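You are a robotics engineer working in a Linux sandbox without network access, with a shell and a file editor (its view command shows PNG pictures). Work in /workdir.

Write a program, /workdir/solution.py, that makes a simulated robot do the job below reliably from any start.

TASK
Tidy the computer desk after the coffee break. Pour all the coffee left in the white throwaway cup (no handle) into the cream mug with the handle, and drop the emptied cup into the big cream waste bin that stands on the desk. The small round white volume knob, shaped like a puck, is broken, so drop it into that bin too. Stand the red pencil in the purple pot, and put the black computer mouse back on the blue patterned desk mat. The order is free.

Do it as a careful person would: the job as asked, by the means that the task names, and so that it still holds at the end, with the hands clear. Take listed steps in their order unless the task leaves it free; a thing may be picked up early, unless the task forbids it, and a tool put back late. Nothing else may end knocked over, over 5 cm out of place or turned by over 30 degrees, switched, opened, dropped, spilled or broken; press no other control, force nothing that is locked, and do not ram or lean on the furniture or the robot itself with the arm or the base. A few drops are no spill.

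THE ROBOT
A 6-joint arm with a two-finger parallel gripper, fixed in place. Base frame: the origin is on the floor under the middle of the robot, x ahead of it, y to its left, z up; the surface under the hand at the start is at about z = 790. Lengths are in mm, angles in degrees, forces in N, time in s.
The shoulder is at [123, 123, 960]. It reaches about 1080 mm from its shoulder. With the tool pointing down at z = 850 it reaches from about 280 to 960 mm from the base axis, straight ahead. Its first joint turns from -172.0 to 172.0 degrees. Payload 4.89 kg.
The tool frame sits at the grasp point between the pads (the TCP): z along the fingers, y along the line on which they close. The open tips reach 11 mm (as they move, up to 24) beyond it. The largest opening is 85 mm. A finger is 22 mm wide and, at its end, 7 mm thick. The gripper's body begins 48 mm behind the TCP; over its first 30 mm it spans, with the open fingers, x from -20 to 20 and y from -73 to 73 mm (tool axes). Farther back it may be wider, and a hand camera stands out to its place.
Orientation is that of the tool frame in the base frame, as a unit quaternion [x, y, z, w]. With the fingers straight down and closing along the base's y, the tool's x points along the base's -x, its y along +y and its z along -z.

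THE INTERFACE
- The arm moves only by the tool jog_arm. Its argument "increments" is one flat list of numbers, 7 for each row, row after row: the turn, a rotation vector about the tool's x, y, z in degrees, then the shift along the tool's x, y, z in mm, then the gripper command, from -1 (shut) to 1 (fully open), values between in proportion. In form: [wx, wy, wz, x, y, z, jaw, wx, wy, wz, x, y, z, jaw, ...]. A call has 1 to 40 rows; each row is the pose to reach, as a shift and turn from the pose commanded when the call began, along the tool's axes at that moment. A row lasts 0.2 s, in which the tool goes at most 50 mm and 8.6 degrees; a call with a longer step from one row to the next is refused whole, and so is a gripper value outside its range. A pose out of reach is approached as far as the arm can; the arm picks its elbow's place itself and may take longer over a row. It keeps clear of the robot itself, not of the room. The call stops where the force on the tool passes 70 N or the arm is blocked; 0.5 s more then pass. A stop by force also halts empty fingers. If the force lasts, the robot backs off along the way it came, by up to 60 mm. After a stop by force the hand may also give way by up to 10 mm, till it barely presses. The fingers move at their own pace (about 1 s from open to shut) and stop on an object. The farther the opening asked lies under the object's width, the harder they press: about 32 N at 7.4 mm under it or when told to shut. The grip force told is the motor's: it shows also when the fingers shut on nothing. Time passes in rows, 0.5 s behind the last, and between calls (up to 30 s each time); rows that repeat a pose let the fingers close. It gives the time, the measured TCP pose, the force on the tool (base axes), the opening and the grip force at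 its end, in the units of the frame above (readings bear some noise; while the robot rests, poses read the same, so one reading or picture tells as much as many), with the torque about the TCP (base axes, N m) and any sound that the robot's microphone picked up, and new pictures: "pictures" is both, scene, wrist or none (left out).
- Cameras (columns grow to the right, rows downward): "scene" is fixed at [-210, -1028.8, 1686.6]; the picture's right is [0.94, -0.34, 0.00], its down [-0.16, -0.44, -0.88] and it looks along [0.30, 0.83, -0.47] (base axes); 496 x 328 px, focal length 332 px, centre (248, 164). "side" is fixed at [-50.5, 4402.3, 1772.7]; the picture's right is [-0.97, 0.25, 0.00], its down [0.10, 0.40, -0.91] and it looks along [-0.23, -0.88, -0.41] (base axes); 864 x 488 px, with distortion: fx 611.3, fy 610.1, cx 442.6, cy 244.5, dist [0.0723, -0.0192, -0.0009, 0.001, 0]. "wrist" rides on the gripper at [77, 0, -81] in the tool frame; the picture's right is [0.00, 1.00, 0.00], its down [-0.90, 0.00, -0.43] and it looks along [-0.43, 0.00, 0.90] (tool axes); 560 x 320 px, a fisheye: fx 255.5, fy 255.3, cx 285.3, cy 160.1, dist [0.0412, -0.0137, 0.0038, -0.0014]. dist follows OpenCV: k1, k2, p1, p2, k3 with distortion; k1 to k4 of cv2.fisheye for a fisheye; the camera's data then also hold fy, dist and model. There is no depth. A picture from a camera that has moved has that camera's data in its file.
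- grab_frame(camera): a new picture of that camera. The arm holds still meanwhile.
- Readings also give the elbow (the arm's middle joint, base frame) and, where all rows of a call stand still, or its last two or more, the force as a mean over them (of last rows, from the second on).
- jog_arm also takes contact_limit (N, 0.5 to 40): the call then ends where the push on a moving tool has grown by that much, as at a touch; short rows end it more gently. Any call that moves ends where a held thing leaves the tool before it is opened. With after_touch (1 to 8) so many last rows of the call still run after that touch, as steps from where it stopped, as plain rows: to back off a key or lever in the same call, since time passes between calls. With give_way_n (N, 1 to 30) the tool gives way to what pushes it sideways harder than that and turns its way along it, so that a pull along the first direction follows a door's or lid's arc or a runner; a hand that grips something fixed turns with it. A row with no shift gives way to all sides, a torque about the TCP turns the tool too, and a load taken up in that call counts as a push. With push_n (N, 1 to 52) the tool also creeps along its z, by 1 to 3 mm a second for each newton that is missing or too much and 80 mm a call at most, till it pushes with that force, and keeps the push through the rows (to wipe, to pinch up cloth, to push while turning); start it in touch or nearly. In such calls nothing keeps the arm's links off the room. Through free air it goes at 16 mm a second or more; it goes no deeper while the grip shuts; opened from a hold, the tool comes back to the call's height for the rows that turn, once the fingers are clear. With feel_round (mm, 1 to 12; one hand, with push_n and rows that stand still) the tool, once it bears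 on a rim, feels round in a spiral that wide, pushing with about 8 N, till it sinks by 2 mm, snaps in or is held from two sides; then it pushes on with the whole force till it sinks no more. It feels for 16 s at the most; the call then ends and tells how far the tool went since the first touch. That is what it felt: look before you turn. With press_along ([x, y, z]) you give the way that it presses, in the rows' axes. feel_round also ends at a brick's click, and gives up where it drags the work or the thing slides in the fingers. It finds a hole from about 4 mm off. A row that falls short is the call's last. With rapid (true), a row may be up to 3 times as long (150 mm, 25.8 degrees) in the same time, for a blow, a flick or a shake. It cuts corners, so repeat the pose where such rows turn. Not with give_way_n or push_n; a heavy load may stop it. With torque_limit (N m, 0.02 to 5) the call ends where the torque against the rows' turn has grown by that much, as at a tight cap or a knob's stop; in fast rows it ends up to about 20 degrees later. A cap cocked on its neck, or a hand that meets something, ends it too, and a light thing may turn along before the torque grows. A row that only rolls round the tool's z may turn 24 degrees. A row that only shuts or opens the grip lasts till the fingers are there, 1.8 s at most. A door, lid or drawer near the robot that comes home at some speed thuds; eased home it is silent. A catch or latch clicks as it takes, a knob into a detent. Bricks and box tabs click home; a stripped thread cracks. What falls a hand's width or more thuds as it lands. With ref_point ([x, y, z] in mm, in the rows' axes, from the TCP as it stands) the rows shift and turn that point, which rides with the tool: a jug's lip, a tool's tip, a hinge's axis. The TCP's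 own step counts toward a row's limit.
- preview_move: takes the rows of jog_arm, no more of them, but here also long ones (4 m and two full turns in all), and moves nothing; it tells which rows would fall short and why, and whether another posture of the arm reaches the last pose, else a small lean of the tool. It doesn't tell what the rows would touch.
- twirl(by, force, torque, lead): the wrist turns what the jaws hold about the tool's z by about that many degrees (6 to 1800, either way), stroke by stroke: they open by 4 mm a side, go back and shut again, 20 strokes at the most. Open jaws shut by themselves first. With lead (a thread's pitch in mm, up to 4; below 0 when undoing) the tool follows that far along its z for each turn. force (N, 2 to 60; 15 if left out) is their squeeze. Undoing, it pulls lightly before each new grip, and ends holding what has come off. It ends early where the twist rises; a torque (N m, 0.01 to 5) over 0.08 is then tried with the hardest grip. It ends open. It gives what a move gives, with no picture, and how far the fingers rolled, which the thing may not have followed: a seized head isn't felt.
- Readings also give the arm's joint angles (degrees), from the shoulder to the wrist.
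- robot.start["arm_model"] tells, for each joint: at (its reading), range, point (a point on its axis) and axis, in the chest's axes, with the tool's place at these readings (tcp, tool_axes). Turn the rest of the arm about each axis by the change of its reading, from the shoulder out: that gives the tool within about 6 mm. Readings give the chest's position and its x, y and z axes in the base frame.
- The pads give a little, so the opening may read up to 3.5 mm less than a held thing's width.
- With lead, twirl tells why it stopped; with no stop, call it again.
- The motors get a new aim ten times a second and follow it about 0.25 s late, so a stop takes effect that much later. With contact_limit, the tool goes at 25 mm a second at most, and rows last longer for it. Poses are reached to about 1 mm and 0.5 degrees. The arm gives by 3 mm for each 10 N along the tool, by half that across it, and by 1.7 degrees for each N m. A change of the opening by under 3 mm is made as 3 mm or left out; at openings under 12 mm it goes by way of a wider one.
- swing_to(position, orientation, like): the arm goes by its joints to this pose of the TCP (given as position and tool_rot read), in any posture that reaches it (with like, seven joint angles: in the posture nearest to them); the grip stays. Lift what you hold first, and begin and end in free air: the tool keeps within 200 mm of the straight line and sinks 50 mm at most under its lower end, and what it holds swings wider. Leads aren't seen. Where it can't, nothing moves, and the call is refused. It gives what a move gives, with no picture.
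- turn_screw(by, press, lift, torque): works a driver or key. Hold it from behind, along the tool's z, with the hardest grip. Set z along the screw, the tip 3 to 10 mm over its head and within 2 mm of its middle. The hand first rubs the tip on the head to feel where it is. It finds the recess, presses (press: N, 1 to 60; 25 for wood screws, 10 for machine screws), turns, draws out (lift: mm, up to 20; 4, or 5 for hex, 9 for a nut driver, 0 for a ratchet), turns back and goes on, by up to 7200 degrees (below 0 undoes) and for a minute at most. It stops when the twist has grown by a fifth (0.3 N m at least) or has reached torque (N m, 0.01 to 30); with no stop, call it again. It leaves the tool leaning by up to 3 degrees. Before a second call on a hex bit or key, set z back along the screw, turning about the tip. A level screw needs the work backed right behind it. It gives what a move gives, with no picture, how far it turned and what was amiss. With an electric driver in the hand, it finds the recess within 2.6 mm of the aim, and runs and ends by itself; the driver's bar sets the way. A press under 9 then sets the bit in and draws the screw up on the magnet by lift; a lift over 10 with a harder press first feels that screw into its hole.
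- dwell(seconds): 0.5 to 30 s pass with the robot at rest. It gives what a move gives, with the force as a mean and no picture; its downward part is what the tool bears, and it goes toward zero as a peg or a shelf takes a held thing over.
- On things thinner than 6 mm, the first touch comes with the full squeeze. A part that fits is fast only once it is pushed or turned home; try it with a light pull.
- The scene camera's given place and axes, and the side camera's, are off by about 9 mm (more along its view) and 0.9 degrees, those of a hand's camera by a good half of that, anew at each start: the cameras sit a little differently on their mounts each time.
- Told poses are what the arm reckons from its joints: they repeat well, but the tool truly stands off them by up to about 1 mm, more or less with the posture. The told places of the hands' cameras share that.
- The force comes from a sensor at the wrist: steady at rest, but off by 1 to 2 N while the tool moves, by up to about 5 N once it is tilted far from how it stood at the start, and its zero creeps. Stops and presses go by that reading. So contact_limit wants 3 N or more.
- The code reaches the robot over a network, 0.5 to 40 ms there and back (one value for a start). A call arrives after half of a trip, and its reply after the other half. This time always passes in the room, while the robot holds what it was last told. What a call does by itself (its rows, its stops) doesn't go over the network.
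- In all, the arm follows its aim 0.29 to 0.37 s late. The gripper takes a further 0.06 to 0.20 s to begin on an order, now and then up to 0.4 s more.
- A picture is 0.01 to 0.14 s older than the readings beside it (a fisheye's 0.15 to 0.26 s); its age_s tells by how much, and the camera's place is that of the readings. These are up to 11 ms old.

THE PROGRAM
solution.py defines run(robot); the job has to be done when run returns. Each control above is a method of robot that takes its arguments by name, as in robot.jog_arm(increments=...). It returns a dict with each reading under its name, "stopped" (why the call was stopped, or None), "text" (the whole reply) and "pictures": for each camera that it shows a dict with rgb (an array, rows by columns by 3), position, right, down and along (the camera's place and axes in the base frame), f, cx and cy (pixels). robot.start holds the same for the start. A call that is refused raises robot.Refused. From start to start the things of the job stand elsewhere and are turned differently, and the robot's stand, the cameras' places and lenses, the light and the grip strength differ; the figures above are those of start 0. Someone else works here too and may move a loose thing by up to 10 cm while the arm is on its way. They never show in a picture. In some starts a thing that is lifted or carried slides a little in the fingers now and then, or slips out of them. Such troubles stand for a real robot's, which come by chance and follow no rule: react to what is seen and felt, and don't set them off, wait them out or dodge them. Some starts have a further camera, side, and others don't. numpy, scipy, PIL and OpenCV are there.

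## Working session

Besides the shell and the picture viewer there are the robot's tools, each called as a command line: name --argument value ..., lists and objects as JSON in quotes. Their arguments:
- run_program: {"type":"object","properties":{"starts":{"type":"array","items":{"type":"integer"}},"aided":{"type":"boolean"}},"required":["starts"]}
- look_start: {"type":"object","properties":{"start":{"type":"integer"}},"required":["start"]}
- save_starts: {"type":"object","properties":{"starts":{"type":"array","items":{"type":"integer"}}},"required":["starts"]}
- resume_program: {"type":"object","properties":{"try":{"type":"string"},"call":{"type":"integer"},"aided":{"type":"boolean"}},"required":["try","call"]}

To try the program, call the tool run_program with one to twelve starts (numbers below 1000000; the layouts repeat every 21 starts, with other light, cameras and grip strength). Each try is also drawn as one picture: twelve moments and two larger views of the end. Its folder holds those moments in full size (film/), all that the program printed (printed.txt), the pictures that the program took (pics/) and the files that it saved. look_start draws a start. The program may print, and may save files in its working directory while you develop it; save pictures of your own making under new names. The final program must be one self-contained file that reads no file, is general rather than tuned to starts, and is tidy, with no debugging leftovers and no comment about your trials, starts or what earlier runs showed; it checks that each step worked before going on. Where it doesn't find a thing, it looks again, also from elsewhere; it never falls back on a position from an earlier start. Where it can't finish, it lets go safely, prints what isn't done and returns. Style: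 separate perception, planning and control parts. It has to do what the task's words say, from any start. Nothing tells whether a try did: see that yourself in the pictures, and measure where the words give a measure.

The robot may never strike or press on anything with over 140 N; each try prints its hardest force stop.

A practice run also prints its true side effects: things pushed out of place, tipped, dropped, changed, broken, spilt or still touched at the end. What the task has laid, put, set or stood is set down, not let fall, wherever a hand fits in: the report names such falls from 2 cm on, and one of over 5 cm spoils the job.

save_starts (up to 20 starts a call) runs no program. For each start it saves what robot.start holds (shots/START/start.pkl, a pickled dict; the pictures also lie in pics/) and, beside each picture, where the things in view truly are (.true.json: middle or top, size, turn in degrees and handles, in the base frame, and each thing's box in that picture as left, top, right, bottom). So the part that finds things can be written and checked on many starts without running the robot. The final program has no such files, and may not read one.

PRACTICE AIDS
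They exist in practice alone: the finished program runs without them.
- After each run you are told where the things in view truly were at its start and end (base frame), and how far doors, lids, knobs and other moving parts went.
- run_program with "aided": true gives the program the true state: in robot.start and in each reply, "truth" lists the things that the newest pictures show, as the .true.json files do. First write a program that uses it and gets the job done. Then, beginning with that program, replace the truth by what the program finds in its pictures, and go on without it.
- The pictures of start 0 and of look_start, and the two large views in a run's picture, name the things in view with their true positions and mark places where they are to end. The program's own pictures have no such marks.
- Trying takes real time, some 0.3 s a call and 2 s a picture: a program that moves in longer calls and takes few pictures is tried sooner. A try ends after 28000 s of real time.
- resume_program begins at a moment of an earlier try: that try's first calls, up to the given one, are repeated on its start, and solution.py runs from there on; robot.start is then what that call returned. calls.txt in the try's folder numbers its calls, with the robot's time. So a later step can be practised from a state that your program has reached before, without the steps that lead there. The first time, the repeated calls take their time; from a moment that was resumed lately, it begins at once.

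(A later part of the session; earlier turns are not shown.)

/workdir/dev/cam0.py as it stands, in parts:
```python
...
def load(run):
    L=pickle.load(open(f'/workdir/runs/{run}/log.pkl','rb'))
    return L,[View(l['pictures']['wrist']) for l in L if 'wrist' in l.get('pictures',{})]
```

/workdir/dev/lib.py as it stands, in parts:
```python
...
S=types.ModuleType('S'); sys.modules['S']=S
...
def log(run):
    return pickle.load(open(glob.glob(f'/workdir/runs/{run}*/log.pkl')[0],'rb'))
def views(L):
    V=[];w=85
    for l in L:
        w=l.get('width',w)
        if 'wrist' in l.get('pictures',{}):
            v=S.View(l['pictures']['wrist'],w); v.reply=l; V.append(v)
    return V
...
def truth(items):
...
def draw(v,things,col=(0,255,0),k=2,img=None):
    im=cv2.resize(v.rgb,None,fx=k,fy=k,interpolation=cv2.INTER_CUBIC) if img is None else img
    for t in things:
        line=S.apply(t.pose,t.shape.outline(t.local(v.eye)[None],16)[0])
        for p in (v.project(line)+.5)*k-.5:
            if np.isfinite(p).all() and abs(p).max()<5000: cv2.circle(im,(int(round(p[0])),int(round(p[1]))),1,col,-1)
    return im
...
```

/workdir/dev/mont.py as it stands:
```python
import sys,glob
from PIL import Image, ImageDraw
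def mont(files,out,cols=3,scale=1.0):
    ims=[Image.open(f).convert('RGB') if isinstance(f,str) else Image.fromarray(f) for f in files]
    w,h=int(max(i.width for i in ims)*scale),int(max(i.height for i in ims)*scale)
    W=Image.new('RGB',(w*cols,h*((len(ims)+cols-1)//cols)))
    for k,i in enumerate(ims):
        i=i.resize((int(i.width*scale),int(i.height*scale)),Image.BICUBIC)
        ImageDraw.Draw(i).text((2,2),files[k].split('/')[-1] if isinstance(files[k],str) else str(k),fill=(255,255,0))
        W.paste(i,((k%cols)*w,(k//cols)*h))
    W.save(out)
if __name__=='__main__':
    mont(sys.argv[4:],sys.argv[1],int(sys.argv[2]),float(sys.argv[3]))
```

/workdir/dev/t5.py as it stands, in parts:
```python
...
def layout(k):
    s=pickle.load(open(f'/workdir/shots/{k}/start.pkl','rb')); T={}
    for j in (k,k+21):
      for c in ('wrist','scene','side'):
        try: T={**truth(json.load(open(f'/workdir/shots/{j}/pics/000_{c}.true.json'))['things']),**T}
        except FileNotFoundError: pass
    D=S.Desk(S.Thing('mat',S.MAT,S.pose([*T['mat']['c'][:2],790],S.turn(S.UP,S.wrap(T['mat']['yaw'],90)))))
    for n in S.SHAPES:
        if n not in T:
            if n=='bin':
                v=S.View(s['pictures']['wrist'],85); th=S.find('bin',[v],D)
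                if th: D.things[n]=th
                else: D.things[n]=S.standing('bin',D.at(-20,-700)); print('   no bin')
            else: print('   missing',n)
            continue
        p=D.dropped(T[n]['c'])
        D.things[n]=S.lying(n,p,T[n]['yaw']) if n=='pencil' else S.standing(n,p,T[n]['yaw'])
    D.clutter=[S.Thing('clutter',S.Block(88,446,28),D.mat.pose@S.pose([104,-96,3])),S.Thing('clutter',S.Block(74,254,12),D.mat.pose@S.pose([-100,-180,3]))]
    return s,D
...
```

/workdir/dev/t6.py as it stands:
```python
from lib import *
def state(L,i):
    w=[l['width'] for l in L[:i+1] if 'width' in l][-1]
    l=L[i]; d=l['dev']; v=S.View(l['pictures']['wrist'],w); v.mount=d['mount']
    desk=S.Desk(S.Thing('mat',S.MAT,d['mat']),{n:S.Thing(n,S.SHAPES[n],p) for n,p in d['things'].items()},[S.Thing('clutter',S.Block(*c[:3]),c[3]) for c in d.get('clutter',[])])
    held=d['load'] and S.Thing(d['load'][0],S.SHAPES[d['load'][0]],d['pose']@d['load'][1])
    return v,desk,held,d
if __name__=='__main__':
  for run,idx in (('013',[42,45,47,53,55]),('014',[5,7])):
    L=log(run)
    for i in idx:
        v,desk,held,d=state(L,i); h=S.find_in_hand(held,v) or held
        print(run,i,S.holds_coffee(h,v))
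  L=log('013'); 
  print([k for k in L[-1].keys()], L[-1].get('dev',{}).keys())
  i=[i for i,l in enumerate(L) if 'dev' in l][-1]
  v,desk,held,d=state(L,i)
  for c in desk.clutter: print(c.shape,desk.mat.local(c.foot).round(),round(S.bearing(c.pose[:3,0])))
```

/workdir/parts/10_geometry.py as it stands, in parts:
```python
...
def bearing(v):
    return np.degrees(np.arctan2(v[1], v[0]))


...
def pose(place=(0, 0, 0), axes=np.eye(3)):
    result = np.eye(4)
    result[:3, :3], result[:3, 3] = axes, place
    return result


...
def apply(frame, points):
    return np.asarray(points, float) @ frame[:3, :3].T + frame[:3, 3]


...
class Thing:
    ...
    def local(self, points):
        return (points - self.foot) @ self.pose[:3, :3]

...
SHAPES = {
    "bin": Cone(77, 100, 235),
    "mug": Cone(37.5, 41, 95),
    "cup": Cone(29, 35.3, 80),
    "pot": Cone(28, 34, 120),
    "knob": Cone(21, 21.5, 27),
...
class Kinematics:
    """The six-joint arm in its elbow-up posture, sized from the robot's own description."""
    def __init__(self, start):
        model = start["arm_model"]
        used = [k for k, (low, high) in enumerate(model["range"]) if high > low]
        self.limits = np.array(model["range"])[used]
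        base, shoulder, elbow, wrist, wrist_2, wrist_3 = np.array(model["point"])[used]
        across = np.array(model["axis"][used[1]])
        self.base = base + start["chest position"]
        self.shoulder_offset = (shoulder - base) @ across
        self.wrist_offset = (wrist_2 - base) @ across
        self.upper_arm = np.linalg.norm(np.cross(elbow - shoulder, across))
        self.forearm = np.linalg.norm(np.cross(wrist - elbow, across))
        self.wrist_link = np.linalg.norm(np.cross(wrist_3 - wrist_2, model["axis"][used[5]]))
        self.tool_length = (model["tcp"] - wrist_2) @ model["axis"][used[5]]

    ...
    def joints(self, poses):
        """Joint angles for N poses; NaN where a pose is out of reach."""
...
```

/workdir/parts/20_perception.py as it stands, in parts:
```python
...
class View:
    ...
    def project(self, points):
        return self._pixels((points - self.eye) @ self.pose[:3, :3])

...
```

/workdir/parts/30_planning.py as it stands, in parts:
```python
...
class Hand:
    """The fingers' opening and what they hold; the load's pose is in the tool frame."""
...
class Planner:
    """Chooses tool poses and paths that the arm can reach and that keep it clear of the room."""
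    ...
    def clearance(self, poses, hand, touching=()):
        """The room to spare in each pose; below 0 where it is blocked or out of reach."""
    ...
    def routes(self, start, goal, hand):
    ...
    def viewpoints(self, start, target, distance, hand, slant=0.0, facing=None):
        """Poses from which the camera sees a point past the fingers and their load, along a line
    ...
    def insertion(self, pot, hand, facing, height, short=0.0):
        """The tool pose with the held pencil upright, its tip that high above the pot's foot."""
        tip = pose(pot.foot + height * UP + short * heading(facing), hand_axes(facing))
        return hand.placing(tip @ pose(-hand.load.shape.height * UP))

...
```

run_program --starts '[5,6,7,8]' --aided true

```text
start 5: the program ran to its end; ended at 304 s after 128 calls; force stops 0; side effects: none; picture: runs/015_start5/film.png
truly, at the start (base frame, mm): mixing cup middle [580.0, 210.0, 833.0], turned 180.0 degrees; mug middle [640.0, 32.0, 840.0], turned -90.0 degrees; volume knob middle [660.0, 530.0, 807.0], turned 180.0 degrees; pencil middle [550.0, 430.0, 797.0], turned -90.0 degrees; printed pot top [670.0, 350.0, 797.0], turned 180.0 degrees; fan test stand middle [-859.0, 3494.0, 893.0], turned 0.0 degrees; computer mouse middle [671.0, -325.0, 808.0], turned 110.0 degrees; desk mat middle [645.0, 180.0, 791.0], turned 180.0 degrees
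truly, at the end (base frame, mm): mixing cup middle [670.0, -541.0, 834.0], turned 80.0 degrees; mug middle [640.0, 32.0, 840.0], turned -90.0 degrees; volume knob middle [609.0, -506.0, 808.0], turned -29.0 degrees; pencil middle [549.0, 430.0, 797.0], turned -89.0 degrees; printed pot top [670.0, 350.0, 797.0], turned 180.0 degrees; fan test stand middle [-859.0, 3494.0, 893.0], turned 0.0 degrees; computer mouse middle [605.0, 219.0, 811.0], turned 90.0 degrees; desk mat middle [645.0, 180.0, 791.0], turned 180.0 degrees; printed pot middle [670.0, 350.0, 853.0], turned 180.0 degrees; keyboard middle [775.0, 80.0, 808.0], turned -90.0 degrees; wrist rest middle [545.0, 0.0, 799.0], turned 180.0 degrees; memory stick middle [893.0, 232.0, 819.0], turned -90.0 degrees; memory stick middle [893.0, 254.0, 815.0], turned -90.0 degrees; memory stick middle [893.0, 276.0, 819.0], turned -90.0 degrees; memory stick middle [893.0, 298.0, 815.0], turned -90.0 degrees; memory stick hub middle [895.0, 265.0, 798.0], turned -90.0 degrees
truly, parts that move: drive dock copy button slides from 0 (shut) to 4 (open) mm: -0 at the start, -0 to -0 on the way, -0 at the end; computer power switch turns from 0 (shut) to 44 (open) degrees: -0 at the start, -0 to -0 on the way, -0 at the end; middle computer fan turns from 0 (shut) to 360 (open) degrees: 0 at the start, 0 to 0 on the way, 0 at the end; top computer fan turns from 0 (shut) to 360 (open) degrees: 0 at the start, 0 to 0 on the way, 0 at the end; bottom computer fan turns from 0 (shut) to 360 (open) degrees: 0 at the start, 0 to 0 on the way, 0 at the end
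g0.0 F[0.0, 1.1, 0.9] STOP  thud
search('bin',) #28 t80.1 real 131
      TRUE knob moved by [ -31. -270. -299.] tilt 0
   litter_area #32 -> 1449.0
take('cup',) #32 t86.4 real 139
   floor_shade #47 -> 0.28146207332611084
   floor_shade #52 -> 0.8623661994934082
take('cup',) #52 t131.4 real 219
search('bin',) #52 t131.4 real 219
   #57 t147.5 [ 636. -535. 1018.] w85.2 g0.0 F[-0.3, 0.9, -0.3] STOP  thud
search('bin',) #58 t149.9 real 246
      TRUE cup moved by [ -46. -300. -267.] tilt 0
   litter_area #62 -> 6102.0
take('pencil',) #62 t156.7 real 254
   #70 t173.2 [550. 493. 816.] w31.6 g0.0 F[-1.8, 3.2, 1.9] STOP stopped in row 7: the force on the tool changed by as much a 
   find pot #78 1v -> None  0.2s
search('pot',) #78 t189.9 real 305
      held pencil: true-believed in tool [-6.9  0.4 -1.9] tilt 29 believed 114
Trouble: the pot was not where it had been.
take('pencil',) #80 t195.1 real 314
      held pencil: true-believed in tool [-6.9  0.4 -1.9] tilt 29 believed 114
   find pot #83 1v -> None  0.1s
search('pot',) #83 t199.6 real 323
Trouble: the pot was not where it had been.
take('pencil',) #85 t204.6 real 332
   find pot #88 1v -> None  0.1s
search('pot',) #88 t209.7 real 341
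      held pencil: true-believed in tool [-2.8 -0.9 -6.4] tilt 29 believed 115
Trouble: the pot was not where it had been.
take('pencil',) #90 t214.8 real 349
      held pencil: true-believed in tool [-2.8 -0.9 -6.4] tilt 29 believed 115
   find pot #93 1v -> None  0.1s
search('pot',) #93 t220.0 real 359
      held pencil: true-believed in tool [-1.5 -0.4 -7.7] tilt 29 believed 114
Trouble: the pot was not where it had been.
take('pencil',) #95 t225.1 real 368
      held pencil: true-believed in tool [-1.5 -0.4 -7.7] tilt 29 believed 114
   find pot #98 1v -> None  0.1s
search('pot',) #98 t230.2 real 378
      held pencil: true-believed in tool [ 0.1 -0.8 -8.6] tilt 29 believed 113
Trouble: the pot was not where it had been.
put_back #100 t235.3 real 387
set_down #101 t240.6 real 396
   #104 t251.9 [549. 493. 817.] w7.2 g43.6 F[-1.5, 3.6, 1.7] STOP stopped in row 14: the force on the tool changed by as much  
take('mouse',) #107 t257.6 real 420
      TRUE pencil moved by [ -24.   83. -281.] tilt 18
set_down #121 t286.6 real 461
   #124 t298.0 [605. 218. 813.] w65.5 g42.5 F[0.5, 0.7, -0.7] STOP stopped in row 14: the force on the tool changed by as much  
      TRUE mouse moved by [   2.    1. -188.] tilt 0
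LEFT ['stand the pencil in the pot']
end t 303.7 calls 129 real 490

start 6: the program ran to its end; ended at 292 s after 128 calls; force stops 0; side effects: none; picture: runs/015_start6/film.png
truly, at the start (base frame, mm): mixing cup middle [530.0, 160.0, 833.0], turned 180.0 degrees; mug middle [590.0, -18.0, 840.0], turned -90.0 degrees; volume knob middle [610.0, 480.0, 807.0], turned 180.0 degrees; pencil middle [500.0, 380.0, 797.0], turned -90.0 degrees; printed pot top [620.0, 300.0, 797.0], turned 180.0 degrees; fan test stand middle [-909.0, 3444.0, 893.0], turned 0.0 degrees; computer mouse middle [690.0, -344.0, 808.0], turned 80.0 degrees; desk mat middle [595.0, 130.0, 791.0], turned 180.0 degrees
truly, at the end (base frame, mm): mixing cup middle [508.0, -525.0, 825.0], turned 105.0 degrees; mug middle [590.0, -18.0, 840.0], turned -90.0 degrees; pencil middle [500.0, 379.0, 797.0], turned -89.0 degrees; printed pot top [620.0, 300.0, 797.0], turned 180.0 degrees; fan test stand middle [-909.0, 3444.0, 893.0], turned 0.0 degrees; computer mouse middle [567.0, 170.0, 811.0], turned 91.0 degrees; desk mat middle [595.0, 130.0, 791.0], turned 180.0 degrees; printed pot middle [620.0, 300.0, 853.0], turned 180.0 degrees; keyboard middle [725.0, 30.0, 808.0], turned -90.0 degrees; wrist rest middle [495.0, -50.0, 799.0], turned 180.0 degrees; memory stick middle [843.0, 182.0, 819.0], turned -90.0 degrees; memory stick middle [843.0, 204.0, 815.0], turned -90.0 degrees; memory stick middle [843.0, 226.0, 819.0], turned -90.0 degrees; memory stick middle [843.0, 248.0, 815.0], turned -90.0 degrees; memory stick hub middle [845.0, 215.0, 798.0], turned -90.0 degrees; desk speaker middle [860.0, 375.0, 872.0], turned -90.0 degrees
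truly, parts that move: drive dock copy button slides from 0 (shut) to 4 (open) mm: -0 at the start, -0 to -0 on the way, -0 at the end; computer power switch turns from 0 (shut) to 44 (open) degrees: -0 at the start, -0 to -0 on the way, -0 at the end; middle computer fan turns from 0 (shut) to 360 (open) degrees: 0 at the start, 0 to 0 on the way, 0 at the end; top computer fan turns from 0 (shut) to 360 (open) degrees: 0 at the start, 0 to 0 on the way, 0 at the end; small printer file dial turns from 0 (shut) to 120 (open) degrees: 0 at the start, 0 to 0 on the way, 0 at the end; bottom computer fan turns from 0 (shut) to 360 (open) degrees: 0 at the start, 0 to 0 on the way, 0 at the end; small printer door turns from 0 (shut) to 110 (open) degrees: 0 at the start, 0 to 0 on the way, 0 at the end
  2.4] 2.7s
   find pencil #10 6v -> [500. 375. 797.] err [ 0.4 -5. ] 0.6s
   find mouse #10 6v -> [ 689. -343.  809.] err [-0.7  1.2] 18.3s
take('knob',) #10 t20.5 real 61
search('bin',) #22 t60.7 real 102
   find bin #24 1v -> [ 525. -543.  908.]  0.0s
   #27 t77.8 [ 528. -540. 1015.] w85.3 g0.1 F[0.3, -1.2, 0.6] STOP  thud
search('bin',) #28 t79.8 real 129
   find bin #30 1v -> [ 523. -544.  908.]  0.0s
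      TRUE knob moved by [ -94. -251. -296.] tilt 90
   litter_area #32 -> 1017.0
take('cup',) #32 t85.8 real 137
   floor_shade #47 -> 0.19961437582969666
   floor_shade #52 -> 0.7728652954101562
take('cup',) #52 t130.0 real 213
search('bin',) #52 t130.0 real 213
   #57 t145.6 [ 517. -547. 1018.] w84.8 g0.0 F[0.2, -0.8, 0.1] STOP  thud
search('bin',) #58 t148.0 real 241
      TRUE cup moved by [ -92. -268. -275.] tilt 86
      TRUE knob moved by [-12.  22.   0.] tilt 90
   litter_area #62 -> 6822.0
take('pencil',) #62 t154.1 real 249
   #70 t170.2 [500. 446. 816.] w31.7 g0.1 F[1.6, -1.6, 0.1] STOP stopped in row 8: the force on the tool changed by as much a 
   find pot #78 1v -> None  0.1s
search('pot',) #78 t185.8 real 295
Trouble: the pot was not where it had been.
take('pencil',) #80 t190.1 real 303
   find pot #83 1v -> None  0.1s
search('pot',) #83 t194.4 real 311
Trouble: the pot was not where it had been.
take('pencil',) #85 t198.7 real 318
   find pot #88 1v -> None  0.1s
search('pot',) #88 t203.2 real 327
Trouble: the pot was not where it had been.
take('pencil',) #90 t207.7 real 335
   find pot #93 1v -> None  0.1s
search('pot',) #93 t212.2 real 344
      held pencil: true-believed in tool [-0.9 -0.3 -7.1] tilt 29 believed 116
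Trouble: the pot was not where it had been.
take('pencil',) #95 t216.7 real 352
      held pencil: true-believed in tool [-0.9 -0.3 -7.1] tilt 29 believed 116
   find pot #98 1v -> None  0.1s
search('pot',) #98 t221.2 real 360
Trouble: the pot was not where it had been.
put_back #100 t225.6 real 368
set_down #101 t228.5 real 372
   #104 t239.5 [499. 446. 817.] w7.5 g30.7 F[1.5, -1.5, 0.9] STOP stopped in row 13: the force on the tool changed by as much  
take('mouse',) #107 t245.2 real 396
      TRUE pencil moved by [ -97.  -12. -279.] tilt 0
set_down #121 t275.5 real 440
   #124 t286.6 [565. 171. 814.] w66.0 g30.0 F[-1.2, -1.4, -0.1] STOP stopped in row 13: the force on the tool changed by as much  
      TRUE mouse moved by [   3.    1. -186.] tilt 0
LEFT ['stand the pencil in the pot']
end t 292.3 calls 129 real 465

start 7: the program ran to its end; ended at 318 s after 127 calls; force stops 0; side effects: none; picture: runs/015_start7/film.png
truly, at the start (base frame, mm): mixing cup middle [480.0, 210.0, 833.0], turned 180.0 degrees; mug middle [540.0, 32.0, 840.0], turned -90.0 degrees; cream waste bin top [514.0, -538.0, 793.0], turned 1.0 degrees; volume knob middle [560.0, 530.0, 807.0], turned 180.0 degrees; pencil middle [450.0, 430.0, 797.0], turned -90.0 degrees; printed pot top [570.0, 350.0, 797.0], turned 180.0 degrees; fan test stand middle [-959.0, 3494.0, 893.0], turned 0.0 degrees; computer mouse middle [531.0, -311.0, 808.0], turned 162.0 degrees; desk mat middle [545.0, 180.0, 791.0], turned 180.0 degrees
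truly, at the end (base frame, mm): mixing cup middle [501.0, -526.0, 825.0], turned 95.0 degrees; mug middle [540.0, 32.0, 840.0], turned -90.0 degrees; cream waste bin top [512.0, -539.0, 793.0], turned 1.0 degrees; volume knob middle [564.0, -538.0, 808.0], turned 84.0 degrees; pencil middle [450.0, 430.0, 797.0], turned -90.0 degrees; printed pot top [570.0, 350.0, 797.0], turned 180.0 degrees; fan test stand middle [-959.0, 3494.0, 893.0], turned 0.0 degrees; computer mouse middle [515.0, 230.0, 811.0], turned -91.0 degrees; desk mat middle [545.0, 180.0, 791.0], turned 180.0 degrees; printed pot middle [570.0, 350.0, 853.0], turned 180.0 degrees; keyboard middle [675.0, 80.0, 808.0], turned -90.0 degrees; wrist rest middle [445.0, 0.0, 799.0], turned 180.0 degrees; memory stick middle [793.0, 232.0, 819.0], turned -90.0 degrees; memory stick middle [793.0, 254.0, 815.0], turned -90.0 degrees; memory stick middle [793.0, 276.0, 819.0], turned -90.0 degrees; memory stick middle [793.0, 298.0, 815.0], turned -90.0 degrees
truly, parts that move: drive dock copy button slides from 0 (shut) to 4 (open) mm: -0 at the start, -0 to -0 on the way, -0 at the end; computer power switch turns from 0 (shut) to 44 (open) degrees: -0 at the start, -0 to -0 on the way, -0 at the end; middle computer fan turns from 0 (shut) to 360 (open) degrees: 0 at the start, 0 to 0 on the way, 0 at the end; top computer fan turns from 0 (shut) to 360 (open) degrees: 0 at the start, 0 to 0 on the way, 0 at the end
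 149
Trouble: there is no free way.
take('cup',) #31 t98.8 real 164
   floor_shade #46 -> 0.17981086671352386
   floor_shade #51 -> 0.8550382852554321
take('cup',) #51 t143.8 real 239
search('bin',) #51 t143.8 real 239
   #56 t160.0 [ 505. -541. 1019.] w85.3 g0.0 F[0.9, -0.1, 1.0] STOP  thud
search('bin',) #57 t162.5 real 267
      TRUE cup moved by [ -86. -277. -276.] tilt 87
   litter_area #61 -> 7353.0
take('pencil',) #61 t169.2 real 276
   #69 t185.7 [450. 496. 816.] w31.3 g0.0 F[1.1, -0.6, 1.6] STOP stopped in row 7: the force on the tool changed by as much a 
   find pot #77 1v -> None  0.1s
search('pot',) #77 t200.7 real 325
Trouble: the pot was not where it had been.
take('pencil',) #79 t206.1 real 334
   find pot #82 1v -> None  0.1s
search('pot',) #82 t210.9 real 344
      held pencil: true-believed in tool [-0.6  0.1 -7.6] tilt 29 believed 116
Trouble: the pot was not where it had been.
take('pencil',) #84 t215.8 real 353
      held pencil: true-believed in tool [-0.6  0.1 -7.6] tilt 29 believed 116
   find pot #87 1v -> None  0.1s
search('pot',) #87 t221.2 real 364
      held pencil: true-believed in tool [ 0.   0.5 -8.3] tilt 29 believed 114
Trouble: the pot was not where it had been.
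take('pencil',) #89 t226.5 real 373
      held pencil: true-believed in tool [ 0.  -0.5 -8.3] tilt 29 believed 114
   find pot #92 1v -> None  0.1s
search('pot',) #92 t231.8 real 383
      held pencil: true-believed in tool [ 1.3 -0.6 -9.4] tilt 30 believed 114
Trouble: the pot was not where it had been.
take('pencil',) #94 t237.1 real 393
      held pencil: true-believed in tool [ 1.3 -0.6 -9.4] tilt 30 believed 114
      held pencil: true-believed in tool [  2.2   1.  -11.1] tilt 95 believed 180
   find pot #97 1v -> None  0.1s
search('pot',) #97 t242.5 real 404
      held pencil: true-believed in tool [  2.2   0.7 -10.6] tilt 29 believed 113
Trouble: the pot was not where it had been.
put_back #99 t247.8 real 412
set_down #100 t253.4 real 420
   #103 t264.6 [449. 496. 817.] w7.2 g42.0 F[1.4, 1.0, 1.1] STOP stopped in row 14: the force on the tool changed by as much  
take('mouse',) #106 t270.4 real 446
      TRUE pencil moved by [ -25.   82. -280.] tilt 0
set_down #120 t301.1 real 495
   #123 t312.3 [514. 230. 814.] w65.9 g40.7 F[0.7, -0.5, 0.5] STOP stopped in row 13: the force on the tool changed by as much  
      TRUE mouse moved by [  -3.    0. -187.] tilt 0
LEFT ['drop the knob into the bin', 'stand the pencil in the pot']
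end t 318.1 calls 128 real 521

start 8: the program ran to its end; ended at 540 s after 307 calls; force stops 0; side effects: none; picture: runs/015_start8/film.png
truly, at the start (base frame, mm): mixing cup middle [530.0, 260.0, 833.0], turned -180.0 degrees; mug middle [590.0, 82.0, 840.0], turned -90.0 degrees; volume knob middle [610.0, 580.0, 807.0], turned -180.0 degrees; pencil middle [500.0, 480.0, 797.0], turned -90.0 degrees; printed pot top [620.0, 400.0, 797.0], turned -180.0 degrees; fan test stand middle [-910.0, 3544.0, 893.0], turned 0.0 degrees; computer mouse middle [670.0, -248.0, 808.0], turned -90.0 degrees; desk mat middle [595.0, 230.0, 791.0], turned -180.0 degrees
truly, at the end (base frame, mm): mixing cup middle [581.0, -428.0, 834.0], turned 136.0 degrees; mug middle [590.0, 82.0, 840.0], turned -90.0 degrees; volume knob middle [573.0, -496.0, 808.0], turned 67.0 degrees; pencil middle [502.0, 479.0, 797.0], turned -89.0 degrees; printed pot top [620.0, 400.0, 797.0], turned 180.0 degrees; fan test stand middle [-910.0, 3544.0, 893.0], turned 0.0 degrees; computer mouse middle [671.0, -333.0, 808.0], turned -90.0 degrees; desk mat middle [595.0, 230.0, 791.0], turned 180.0 degrees; cream waste bin middle [570.0, -461.0, 908.0], turned 88.0 degrees; desk speaker middle [797.0, -373.0, 850.0], turned -89.0 degrees; desk speaker middle [880.0, -130.0, 850.0], turned -90.0 degrees; wrist rest middle [495.0, 50.0, 799.0], turned 180.0 degrees; monitor middle [924.0, 80.0, 1062.0], turned -90.0 degrees; wall hook middle [601.0, -655.0, 769.0], turned -86.0 degrees; keyboard middle [725.0, 130.0, 808.0], turned -90.0 degrees; standing desk top top [600.0, 50.0, 790.0], turned -90.0 degrees
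truly, parts that move: drive dock copy button slides from 0 (shut) to 4 (open) mm: -0 at the start, -0 to -0 on the way, -0 at the end; middle computer fan turns from 0 (shut) to 360 (open) degrees: 0 at the start, 0 to 0 on the way, 0 at the end; top computer fan turns from 0 (shut) to 360 (open) degrees: 0 at the start, 0 to 0 on the way, 0 at the end; bottom computer fan turns from 0 (shut) to 360 (open) degrees: 0 at the start, 0 to 0 on the way, 0 at the end; small printer file dial turns from 0 (shut) to 120 (open) degrees: 0 at the start, 0 to 0 on the way, 0 at the end; small printer door turns from 0 (shut) to 110 (open) degrees: 0 at the start, 0 to 0 on the way, 0 at the end; computer power switch turns from 0 (shut) to 44 (open) degrees: -0 at the start, -0 to -0 on the way, -0 at the end
5.3 g0.1 F[0.5, -0.2, 0.3] STOP stopped in row 5: the force on the tool changed by as much a 
   is_gone pencil #220
   find pencil #220 1v -> None  0.1s
   #223 t426.1 [ 670. -335.  852.] w85.3 g0.0 F[-0.5, 1.0, 2.2] STOP stopped in row 5: the force on the tool changed by as much a 
Trouble: the hand did not get round the mouse.
take('mouse',) #225 t428.8 real 670
   is_gone pencil #228
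   find pencil #228 1v -> None  0.1s
   #231 t437.0 [ 671. -335.  852.] w85.3 g0.0 F[0.5, 0.1, 0.6] STOP stopped in row 5: the force on the tool changed by as much a 
   is_gone pencil #236
   find pencil #236 1v -> None  0.1s
   #239 t447.9 [ 671. -335.  852.] w85.3 g0.1 F[-1.5, 1.6, 3.5] STOP stopped in row 5: the force on the tool changed by as much a 
   is_gone pencil #244
   find pencil #244 1v -> None  0.1s
   #247 t458.7 [ 672. -335.  852.] w85.3 g0.1 F[-1.0, 0.2, 2.2] STOP stopped in row 5: the force on the tool changed by as much a 
   is_gone pencil #252
   find pencil #252 1v -> None  0.1s
   #255 t469.6 [ 672. -334.  853.] w85.3 g0.1 F[0.7, 0.5, 1.8] STOP stopped in row 5: the force on the tool changed by as much a 
   is_gone pencil #260
   find pencil #260 1v -> None  0.1s
   #263 t480.4 [ 671. -335.  852.] w85.3 g0.1 F[0.4, 0.1, 0.9] STOP stopped in row 5: the force on the tool changed by as much a 
Trouble: the hand did not get round the mouse.
take('mouse',) #265 t483.1 real 745
   is_gone pencil #268
   find pencil #268 1v -> None  0.1s
   #271 t491.3 [ 671. -335.  852.] w85.3 g0.1 F[-0.6, 0.3, 2.8] STOP stopped in row 5: the force on the tool changed by as much a 
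   is_gone pencil #276
   find pencil #276 1v -> None  0.1s
   #279 t501.9 [ 671. -333.  852.] w85.3 g0.1 F[0.4, 0.1, -0.1] STOP stopped in row 5: the force on the tool changed by as much a 
   is_gone pencil #284
   find pencil #284 1v -> None  0.1s
   #287 t512.8 [ 671. -335.  852.] w85.3 g0.0 F[-0.3, 0.2, 1.3] STOP stopped in row 5: the force on the tool changed by as much a 
   is_gone pencil #292
   find pencil #292 1v -> None  0.1s
   #295 t523.6 [ 672. -335.  852.] w85.3 g0.1 F[0.7, 0.0, 0.6] STOP stopped in row 5: the force on the tool changed by as much a 
   is_gone pencil #300
   find pencil #300 1v -> None  0.1s
   #303 t534.4 [ 671. -335.  852.] w85.3 g0.2 F[-0.9, 0.9, 3.3] STOP stopped in row 5: the force on the tool changed by as much a 
Trouble: the hand did not get round the mouse.
LEFT ['stand the pencil in the pot', 'put the mouse on the mat']
end t 540.3 calls 308 real 822
```

```bash
cd /workdir/dev; head -24 ../runs/015_start7/printed.txt | cut -c1-150; echo; grep -v 'held pencil' ../runs/015_start8/printed.txt | sed -n '9,75p' | cut -c1-130; python3 -c "
from lib import *
import t6
ims=[]
for run,idx in (('015_start5',[76,78,80]),('015_start8',[220,222,224])):
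    L=log(run); print([i for i,l in enumerate(L) if 'dev' in l and idx[0]-3<i<idx[-1]+3])
    for i in idx:
        if 'dev' not in L[i]: continue
        v,desk,held,d=t6.state(L,i); ims.append(draw(v,list(desk.things.values())+([held] if held else []),k=1))
mont(ims,'/workdir/view/a.png',3,1.0)"
```

```text
survey #0 t0.0 real 0
sweep #0 t0.0 real 1
   find bin #10 6v -> [ 512. -536.  908.] err [-1.5  1.6] 1.0s
   find mug #10 6v -> [539.  50. 840.] err [-0.9 -0.5] 2.6s
   find cup #10 6v -> [479. 210. 833.] err [-1.1  0.5] 2.5s
   find pot #10 6v -> [572. 350. 853.] err [ 1.5 -0.1] 2.2s
   find knob #10 6v -> [560. 532. 806.] err [-0.3  1.8] 2.7s
   find pencil #10 6v -> [450. 424. 797.] err [-0.2 -5.9] 0.7s
   find mouse #10 6v -> [ 530. -311.  809.] err [-0.9  0.4] 18.5s
take('knob',) #10 t20.0 real 61
search('bin',) #22 t61.5 real 105
   #27 t79.1 [ 515. -535. 1015.] w85.3 g0.1 F[1.4, -0.5, 1.0] STOP  thud
search('bin',) #28 t81.2 real 134
      TRUE knob moved by [ -25. -283. -297.] tilt 180
Trouble: there is no free way.
take('knob',) #30 t84.7 real 141
search('knob',) #30 t84.7 real 141
sweep #30 t84.7 real 141
Trouble: there is no free way.
take('knob',) #30 t84.7 real 144
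search('knob',) #30 t84.7 real 144
sweep #30 t84.7 real 144
Trouble: there is no free way.
take('knob',) #30 t84.7 real 147

   find mouse #10 6v -> [ 670. -249.  809.] err [ 0.3 -0.5] 18.0s
take('knob',) #10 t21.8 real 61
search('bin',) #22 t61.8 real 103
   #27 t79.0 [ 572. -458. 1015.] w85.3 g0.1 F[1.2, -0.3, -0.1] STOP  thud
search('bin',) #28 t81.0 real 130
      TRUE knob moved by [ -77. -321. -302.] tilt 180
   litter_area #32 -> 1485.0
take('cup',) #32 t87.7 real 138
   floor_shade #47 -> 0.3004671037197113
   floor_shade #52 -> 0.9269092679023743
take('cup',) #52 t131.7 real 218
search('bin',) #52 t131.7 real 218
   #57 t147.3 [ 566. -465. 1017.] w85.3 g0.0 F[1.3, -0.5, 0.0] STOP  thud
search('bin',) #58 t149.6 real 245
      TRUE cup moved by [ -68. -257. -267.] tilt 0
   litter_area #62 -> 6048.0
take('pencil',) #62 t156.2 real 253
   #70 t172.1 [500. 546. 817.] w31.6 g0.0 F[4.3, -1.5, -0.5] STOP stopped in row 7: the force on the tool changed by as much a 
   find pot #78 1v -> None  0.1s
search('pot',) #78 t187.6 real 299
Trouble: the pot was not where it had been.
take('pencil',) #80 t192.7 real 308
   find pot #83 1v -> None  0.1s
search('pot',) #83 t197.8 real 317
Trouble: the pot was not where it had been.
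take('pencil',) #85 t202.9 real 326
   find pot #88 1v -> None  0.2s
search('pot',) #88 t208.0 real 336
Trouble: the pot was not where it had been.
take('pencil',) #90 t213.1 real 344
   find pot #93 1v -> None  0.1s
search('pot',) #93 t218.2 real 354
Trouble: the pot was not where it had been.
take('pencil',) #95 t223.3 real 363
   find pot #98 1v -> None  0.1s
search('pot',) #98 t228.4 real 373
Trouble: the pot was not where it had been.
put_back #100 t233.4 real 382
set_down #101 t237.5 real 388
   #104 t248.8 [500. 544. 817.] w6.9 g38.0 F[3.9, -1.3, -0.9] STOP stopped in row 13: the force on the tool changed by as much  
take('mouse',) #107 t254.7 real 414
      TRUE mouse moved by [  1. -85.   0.] tilt 0
      TRUE pencil moved by [ -36.   34. -280.] tilt 0
   is_gone pencil #116
   find pencil #116 1v -> None  0.1s
   find mouse #118 1v -> None  0.2s
search('mouse',) #119 t280.8 real 449
   is_gone pencil #124
   find pencil #124 1v -> None  0.1s
   #127 t294.8 [ 671. -334.  852.] w85.3 g0.1 F[-0.5, 0.0, 1.2] STOP stopped in row 5: the force on the tool changed by as much a 
   is_gone pencil #132
   find pencil #132 1v -> None  0.1s
   #135 t305.7 [ 671. -334.  852.] w85.3 g0.1 F[0.9, -0.1, 0.5] STOP stopped in row 5: the force on the tool changed by as much a 
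   is_gone pencil #140
   find pencil #140 1v -> None  0.1s
   #143 t316.7 [ 671. -334.  852.] w85.3 g0.0 F[1.1, -0.1, -0.3] STOP stopped in row 5: the force on the tool changed by as much a
Trouble: the hand did not get round the mouse.
take('mouse',) #145 t319.4 real 512
   is_gone pencil #148
   find pencil #148 1v -> None  0.1s
   #151 t327.6 [ 671. -335.  852.] w85.3 g0.1 F[-0.2, 0.0, 0.0] STOP stopped in row 5: the force on the tool changed by as much a 
   is_gone pencil #156
   find pencil #156 1v -> None  0.1s
   #159 t338.5 [ 670. -334.  852.] w85.3 g0.1 F[0.8, 0.6, 0.5] STOP stopped in row 5: the force on the tool changed by as much a 
   is_gone pencil #164
   find pencil #164 1v -> None  0.1s
   #167 t349.5 [ 672. -335.  852.] w85.3 g0.2 F[-0.1, -0.4, 1.1] STOP stopped in row 5: the force on the tool changed by as much a
[76, 78, 80, 81]
[220, 222, 224]
```

View /workdir/view/a.png

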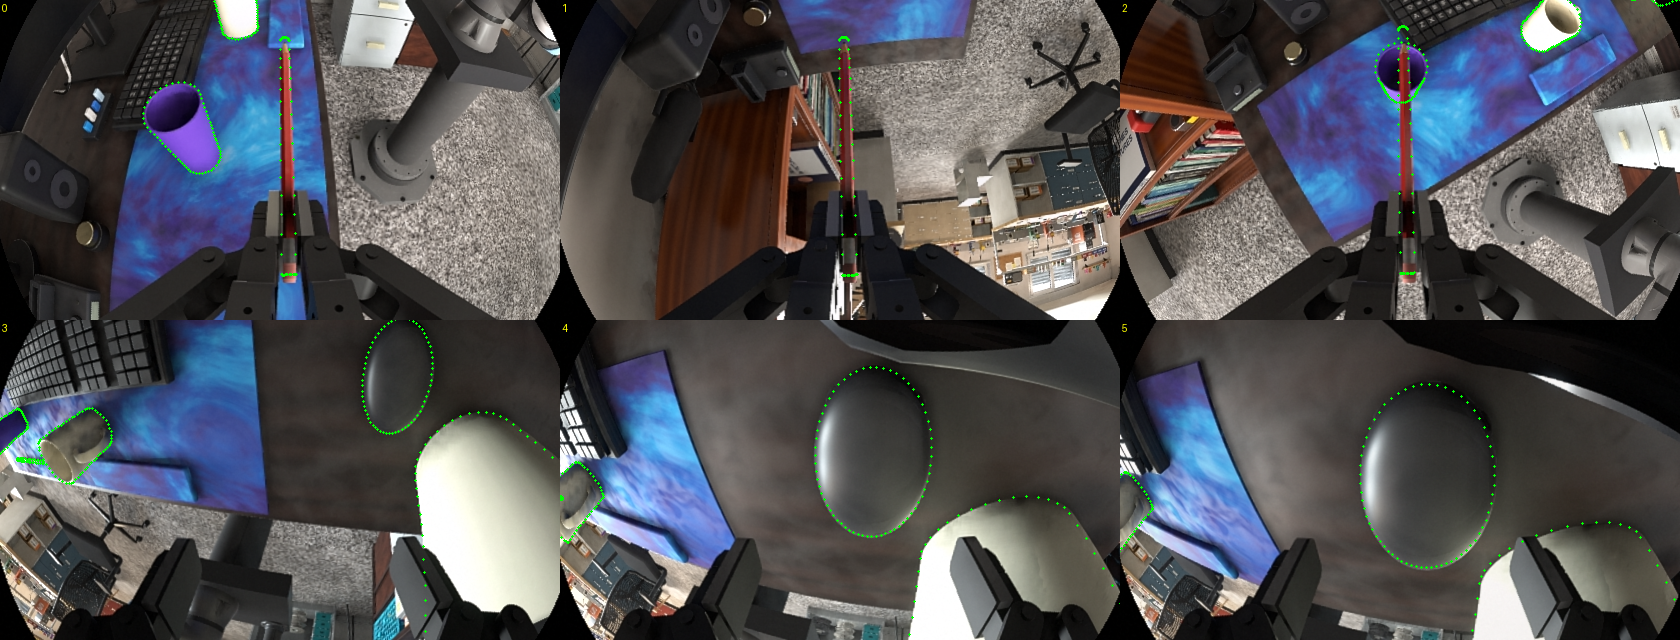

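```bash
cd /workdir/dev; cat > t7.py <<'E'
from lib import *
ims=[]
for k in range(21):
    s=pickle.load(open(f'/workdir/shots/{k}/start.pkl','rb')); T={}
    for c in ('wrist','scene','side'):
        try: T={**truth(json.load(open(f'/workdir/shots/{k}/pics/000_{c}.true.json'))['things']),**T}
        except FileNotFoundError: pass
    m=T['mat']['c']; p=s['pictures']['scene']
    xs,ys=np.meshgrid(np.arange(420,-200,-2.5),np.arange(-200,-900,-2.5),indexing='ij')
    P=np.stack([xs+m[0],ys+m[1],0*xs+790],-1)-p['position']
    z=P@p['along']; u=p['cx']+p['f']*(P@p['right'])/z; v=p['cy']+p['f']*(P@p['down'])/z
    im=cv2.remap(p['rgb'],u.astype('f4'),v.astype('f4'),cv2.INTER_CUBIC); im=(255*(im/255.)**.55).astype('u1')
    for x,y in((202,-603),(285,-360)): cv2.drawMarker(im,(int((-200-y)/2.5),int((420-x)/2.5)),(0,255,0),0,10)
    cv2.putText(im,str(k),(5,240),0,.5,(255,255,0)); ims.append(im)
mont(ims,'/workdir/view/a.png',6,1.0)
E
python3 t7.py; grep -l speaker ../shots/*/pics/*.true.json | wc -l
```

```text
0
```

View /workdir/view/a.png

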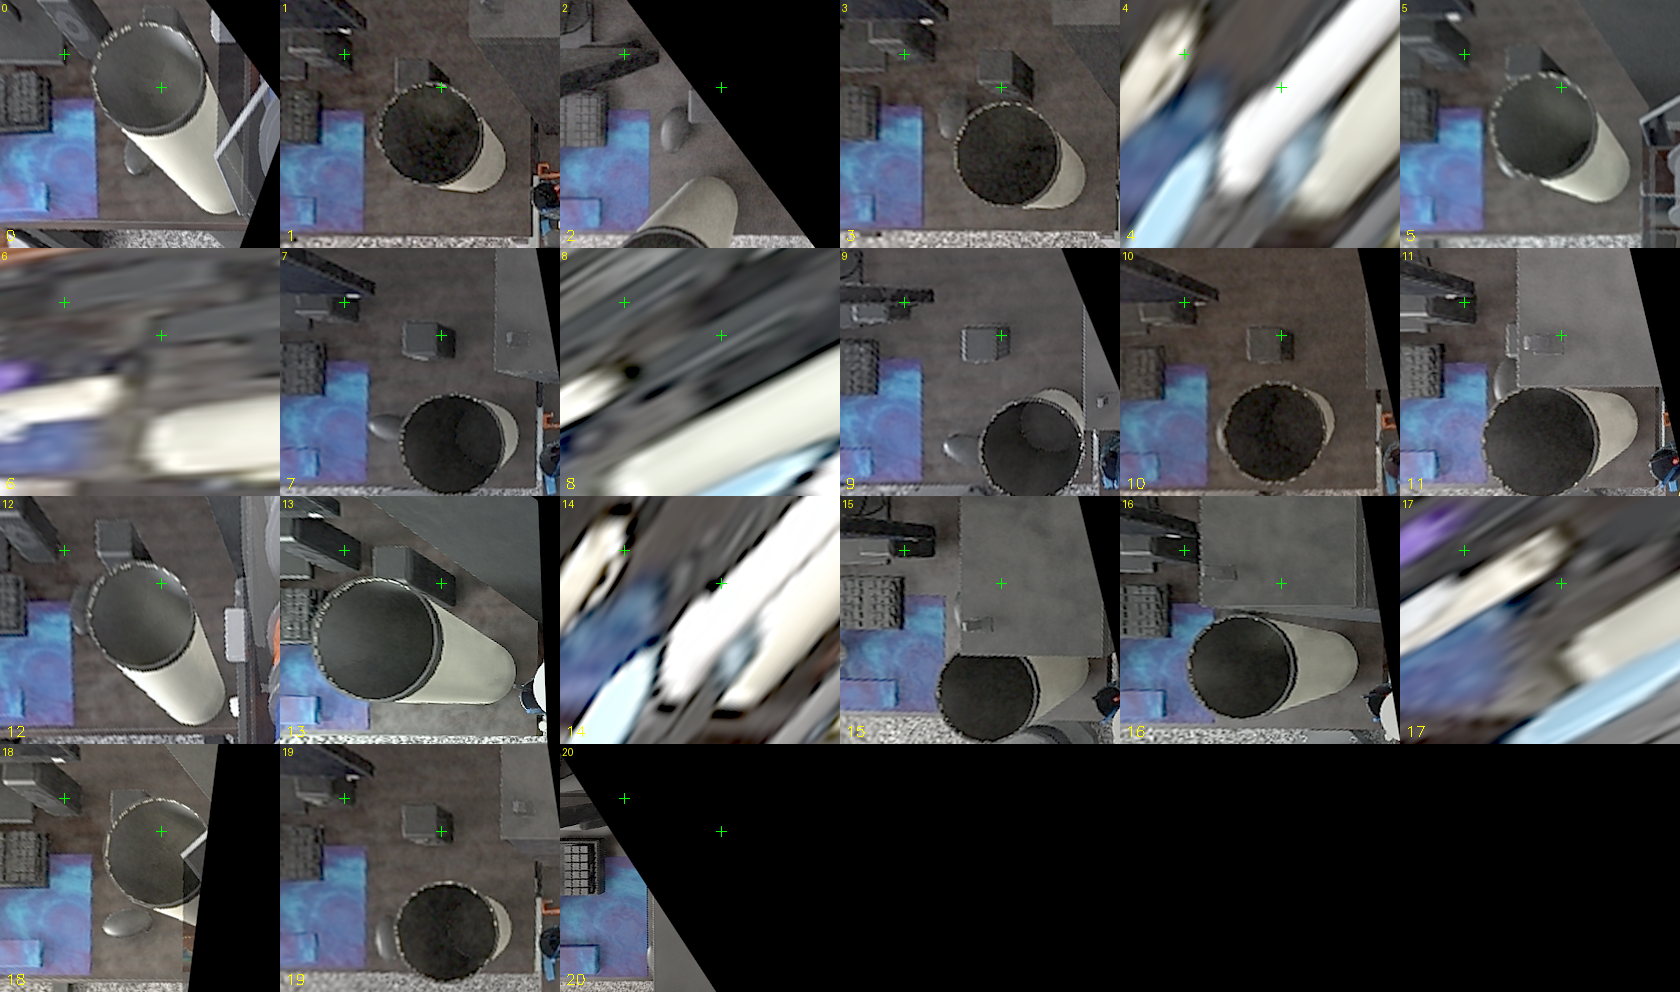

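```bash
cd /workdir/dev; cat > t8.py <<'E'
from lib import *
import t6
ims=[]
for run in ('015_start5','015_start6','015_start7','015_start8'):
    L=log(run); d=[l['dev'] for l in L if 'dev' in l][-1]
    for i in (6,8,10):
        v,_,_,_=t6.state(L,i); v.mount=d['mount']
        im=cv2.resize((255*(v.rgb/255.)**.55).astype('u1'),None,fx=3,fy=3,interpolation=cv2.INTER_CUBIC)
        c=np.array([[202+a*40,-603+b*40,z] for z in(0,120) for a,b in((1,1),(1,-1),(-1,-1),(-1,1))])
        px=(v.project(S.apply(d['mat'],c))+.5)*3
        for p in px: cv2.circle(im,(int(p[0]),int(p[1])),2,(0,255,0),-1)
        m=px.mean(0).astype(int); im=cv2.copyMakeBorder(im,400,400,400,400,0)
        ims.append(im[m[1]+400-140:m[1]+400+140,m[0]+400-140:m[0]+400+140])
mont(ims,'/workdir/view/a.png',6,1.0)
E
python3 t8.py
```

```text
(no output)
```

View /workdir/view/a.png

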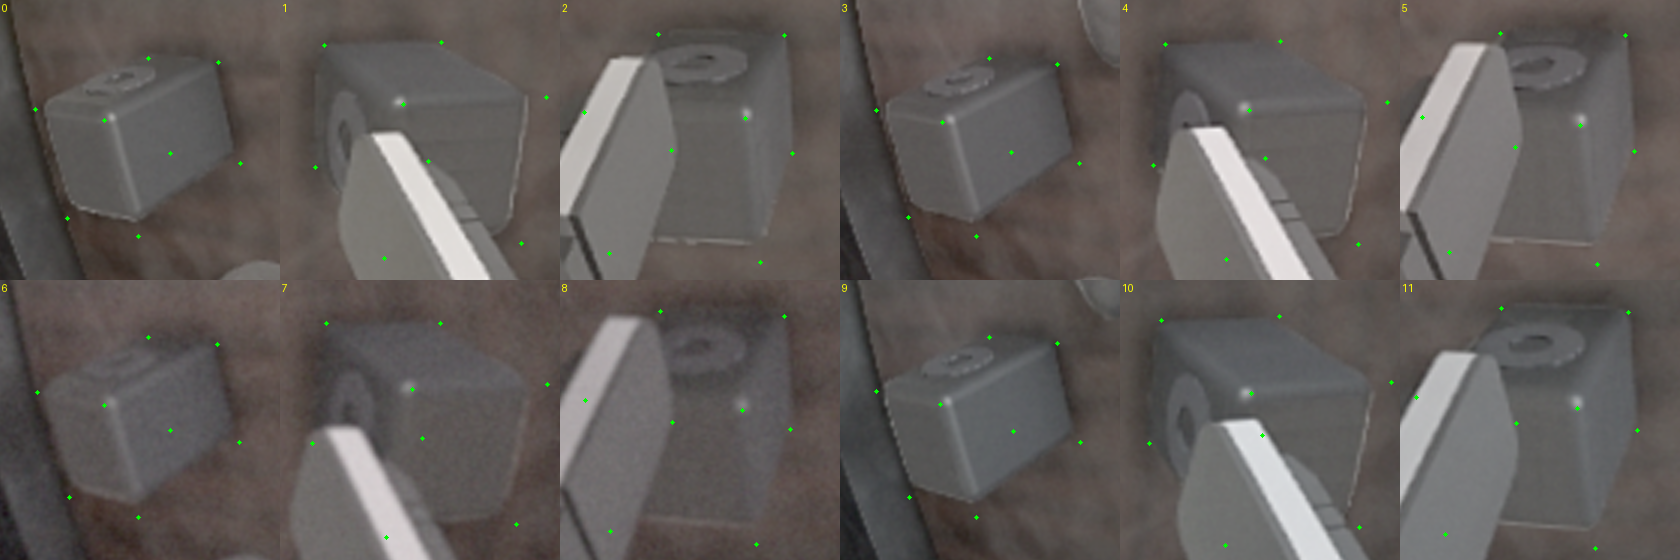

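```bash
cd /workdir/dev; cat > t9.py <<'E'
from lib import *
import t6
L=log('015_start7'); v,desk,held,d=t6.state(L,30); P=S.Planner(S.Kinematics(L[0]),desk)
cur=d['pose']; print(np.round(cur[:3,3]),P.arm.joints(cur[None]).round(1),P.clearance(cur[None],S.Hand()), L[29]['joint angles'] if 'joint angles' in L[29] else L[29].keys())
o=P.viewpoints(cur,desk.things['bin'].top,190,S.Hand()); print(len(o))
for p in list(P.routes(cur,o[0].stations[0],S.Hand()))[:3]: print(np.round(P.clearance(p,S.Hand()))[:30])
L=log('015_start5'); v,desk,held,d=t6.state(L,78); P=S.Planner(S.Kinematics(L[0]),desk); h=S.Hand(7,S.Thing('pencil',S.SHAPES['pencil'],d['load'][1])); pot=desk.things['pot']
f=S.bearing(held.pose[:3,0])
for height in (145,190):
  for short in (80,0,-40,-60,-80,-100,-130):
    v.told=P.insertion(pot,h,f,height,short)@S.CAMERA
    print(height,short,v.project(np.array([pot.foot,pot.top])).round()[:,1])
E
python3 t9.py
```

```text
[ 513. -252. 1116.] [[ -22.4    2.   118.6  153.2  143.1 -128.9]] [-inf] [-22.5, 2.0, 0.0, 118.7, 153.3, 143.0, -129.1]
6
[-inf -inf -inf  77.  76.  75.  75.  74.  73.  73.  72.  72.  71.  71.
  71.  71.  71.  71.  71.  71.  71.  71.  71.  72.  72.  70.  69.  69.
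  69.  71.]
[-inf -inf -inf  77.  76.  75.  75.  74.  73.  73.  72.  72.  71.  71.
  71.  71.  71.  71.  71.  71.  71.  71.  71.  72.  72.  70.  69.  69.
  69.  71.]
[-inf -inf -inf  77.  76.  75.  75.  74.  73.  73.  72.  72.  71.  71.
  71.  71.  71.  71.  71.  71.  71.  71.  71.  72.  72.  70.  69.  69.
  69.  71.]
145 80 [-94. -65.]
145 0 [-32.  22.]
145 -40 [-5. 54.]
145 -60 [ 8. 68.]
145 -80 [20. 81.]
145 -100 [30. 92.]
145 -130 [ 46. 107.]
190 80 [-100.  -79.]
190 0 [-44.  -3.]
190 -40 [-19.  28.]
190 -60 [-8. 41.]
190 -80 [ 4. 54.]
190 -100 [14. 65.]
190 -130 [29. 81.]
```

```bash
cd /workdir/dev; cat > t10.py <<'E'
from lib import *
import t6
ims=[]
for run in ('015_start5','015_start6','015_start7','015_start8'):
    L=log(run); i=[i for i,l in enumerate(L) if 'dev' in l][6]; v,desk,held,d=t6.state(L,i)
    print(run,[(round(c.shape.length),round(c.shape.width),desk.mat.local(c.foot).round()[:2],round(S.bearing(c.pose[:3,0]))) for c in desk.clutter])
    v,_,_,_=t6.state(L,6); v.mount=d['mount']; ims.append(draw(v,desk.clutter+[desk.mat],k=1))
mont(ims,'/workdir/view/a.png',2,1.3)
E
python3 t10.py
```

```text
015_start5 [(442, 88, array([ 104., -101.]), 90), (284, 94, array([ -93., -182.]), 85)]
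015_start6 [(446, 88, array([104., -99.]), 90), (279, 88, array([ -92., -181.]), 85)]
015_start7 [(442, 88, array([ 104., -101.]), 90), (290, 91, array([ -94., -180.]), 85)]
015_start8 [(444, 88, array([ 104., -100.]), 90), (275, 99, array([ -90., -184.]), 88)]
```

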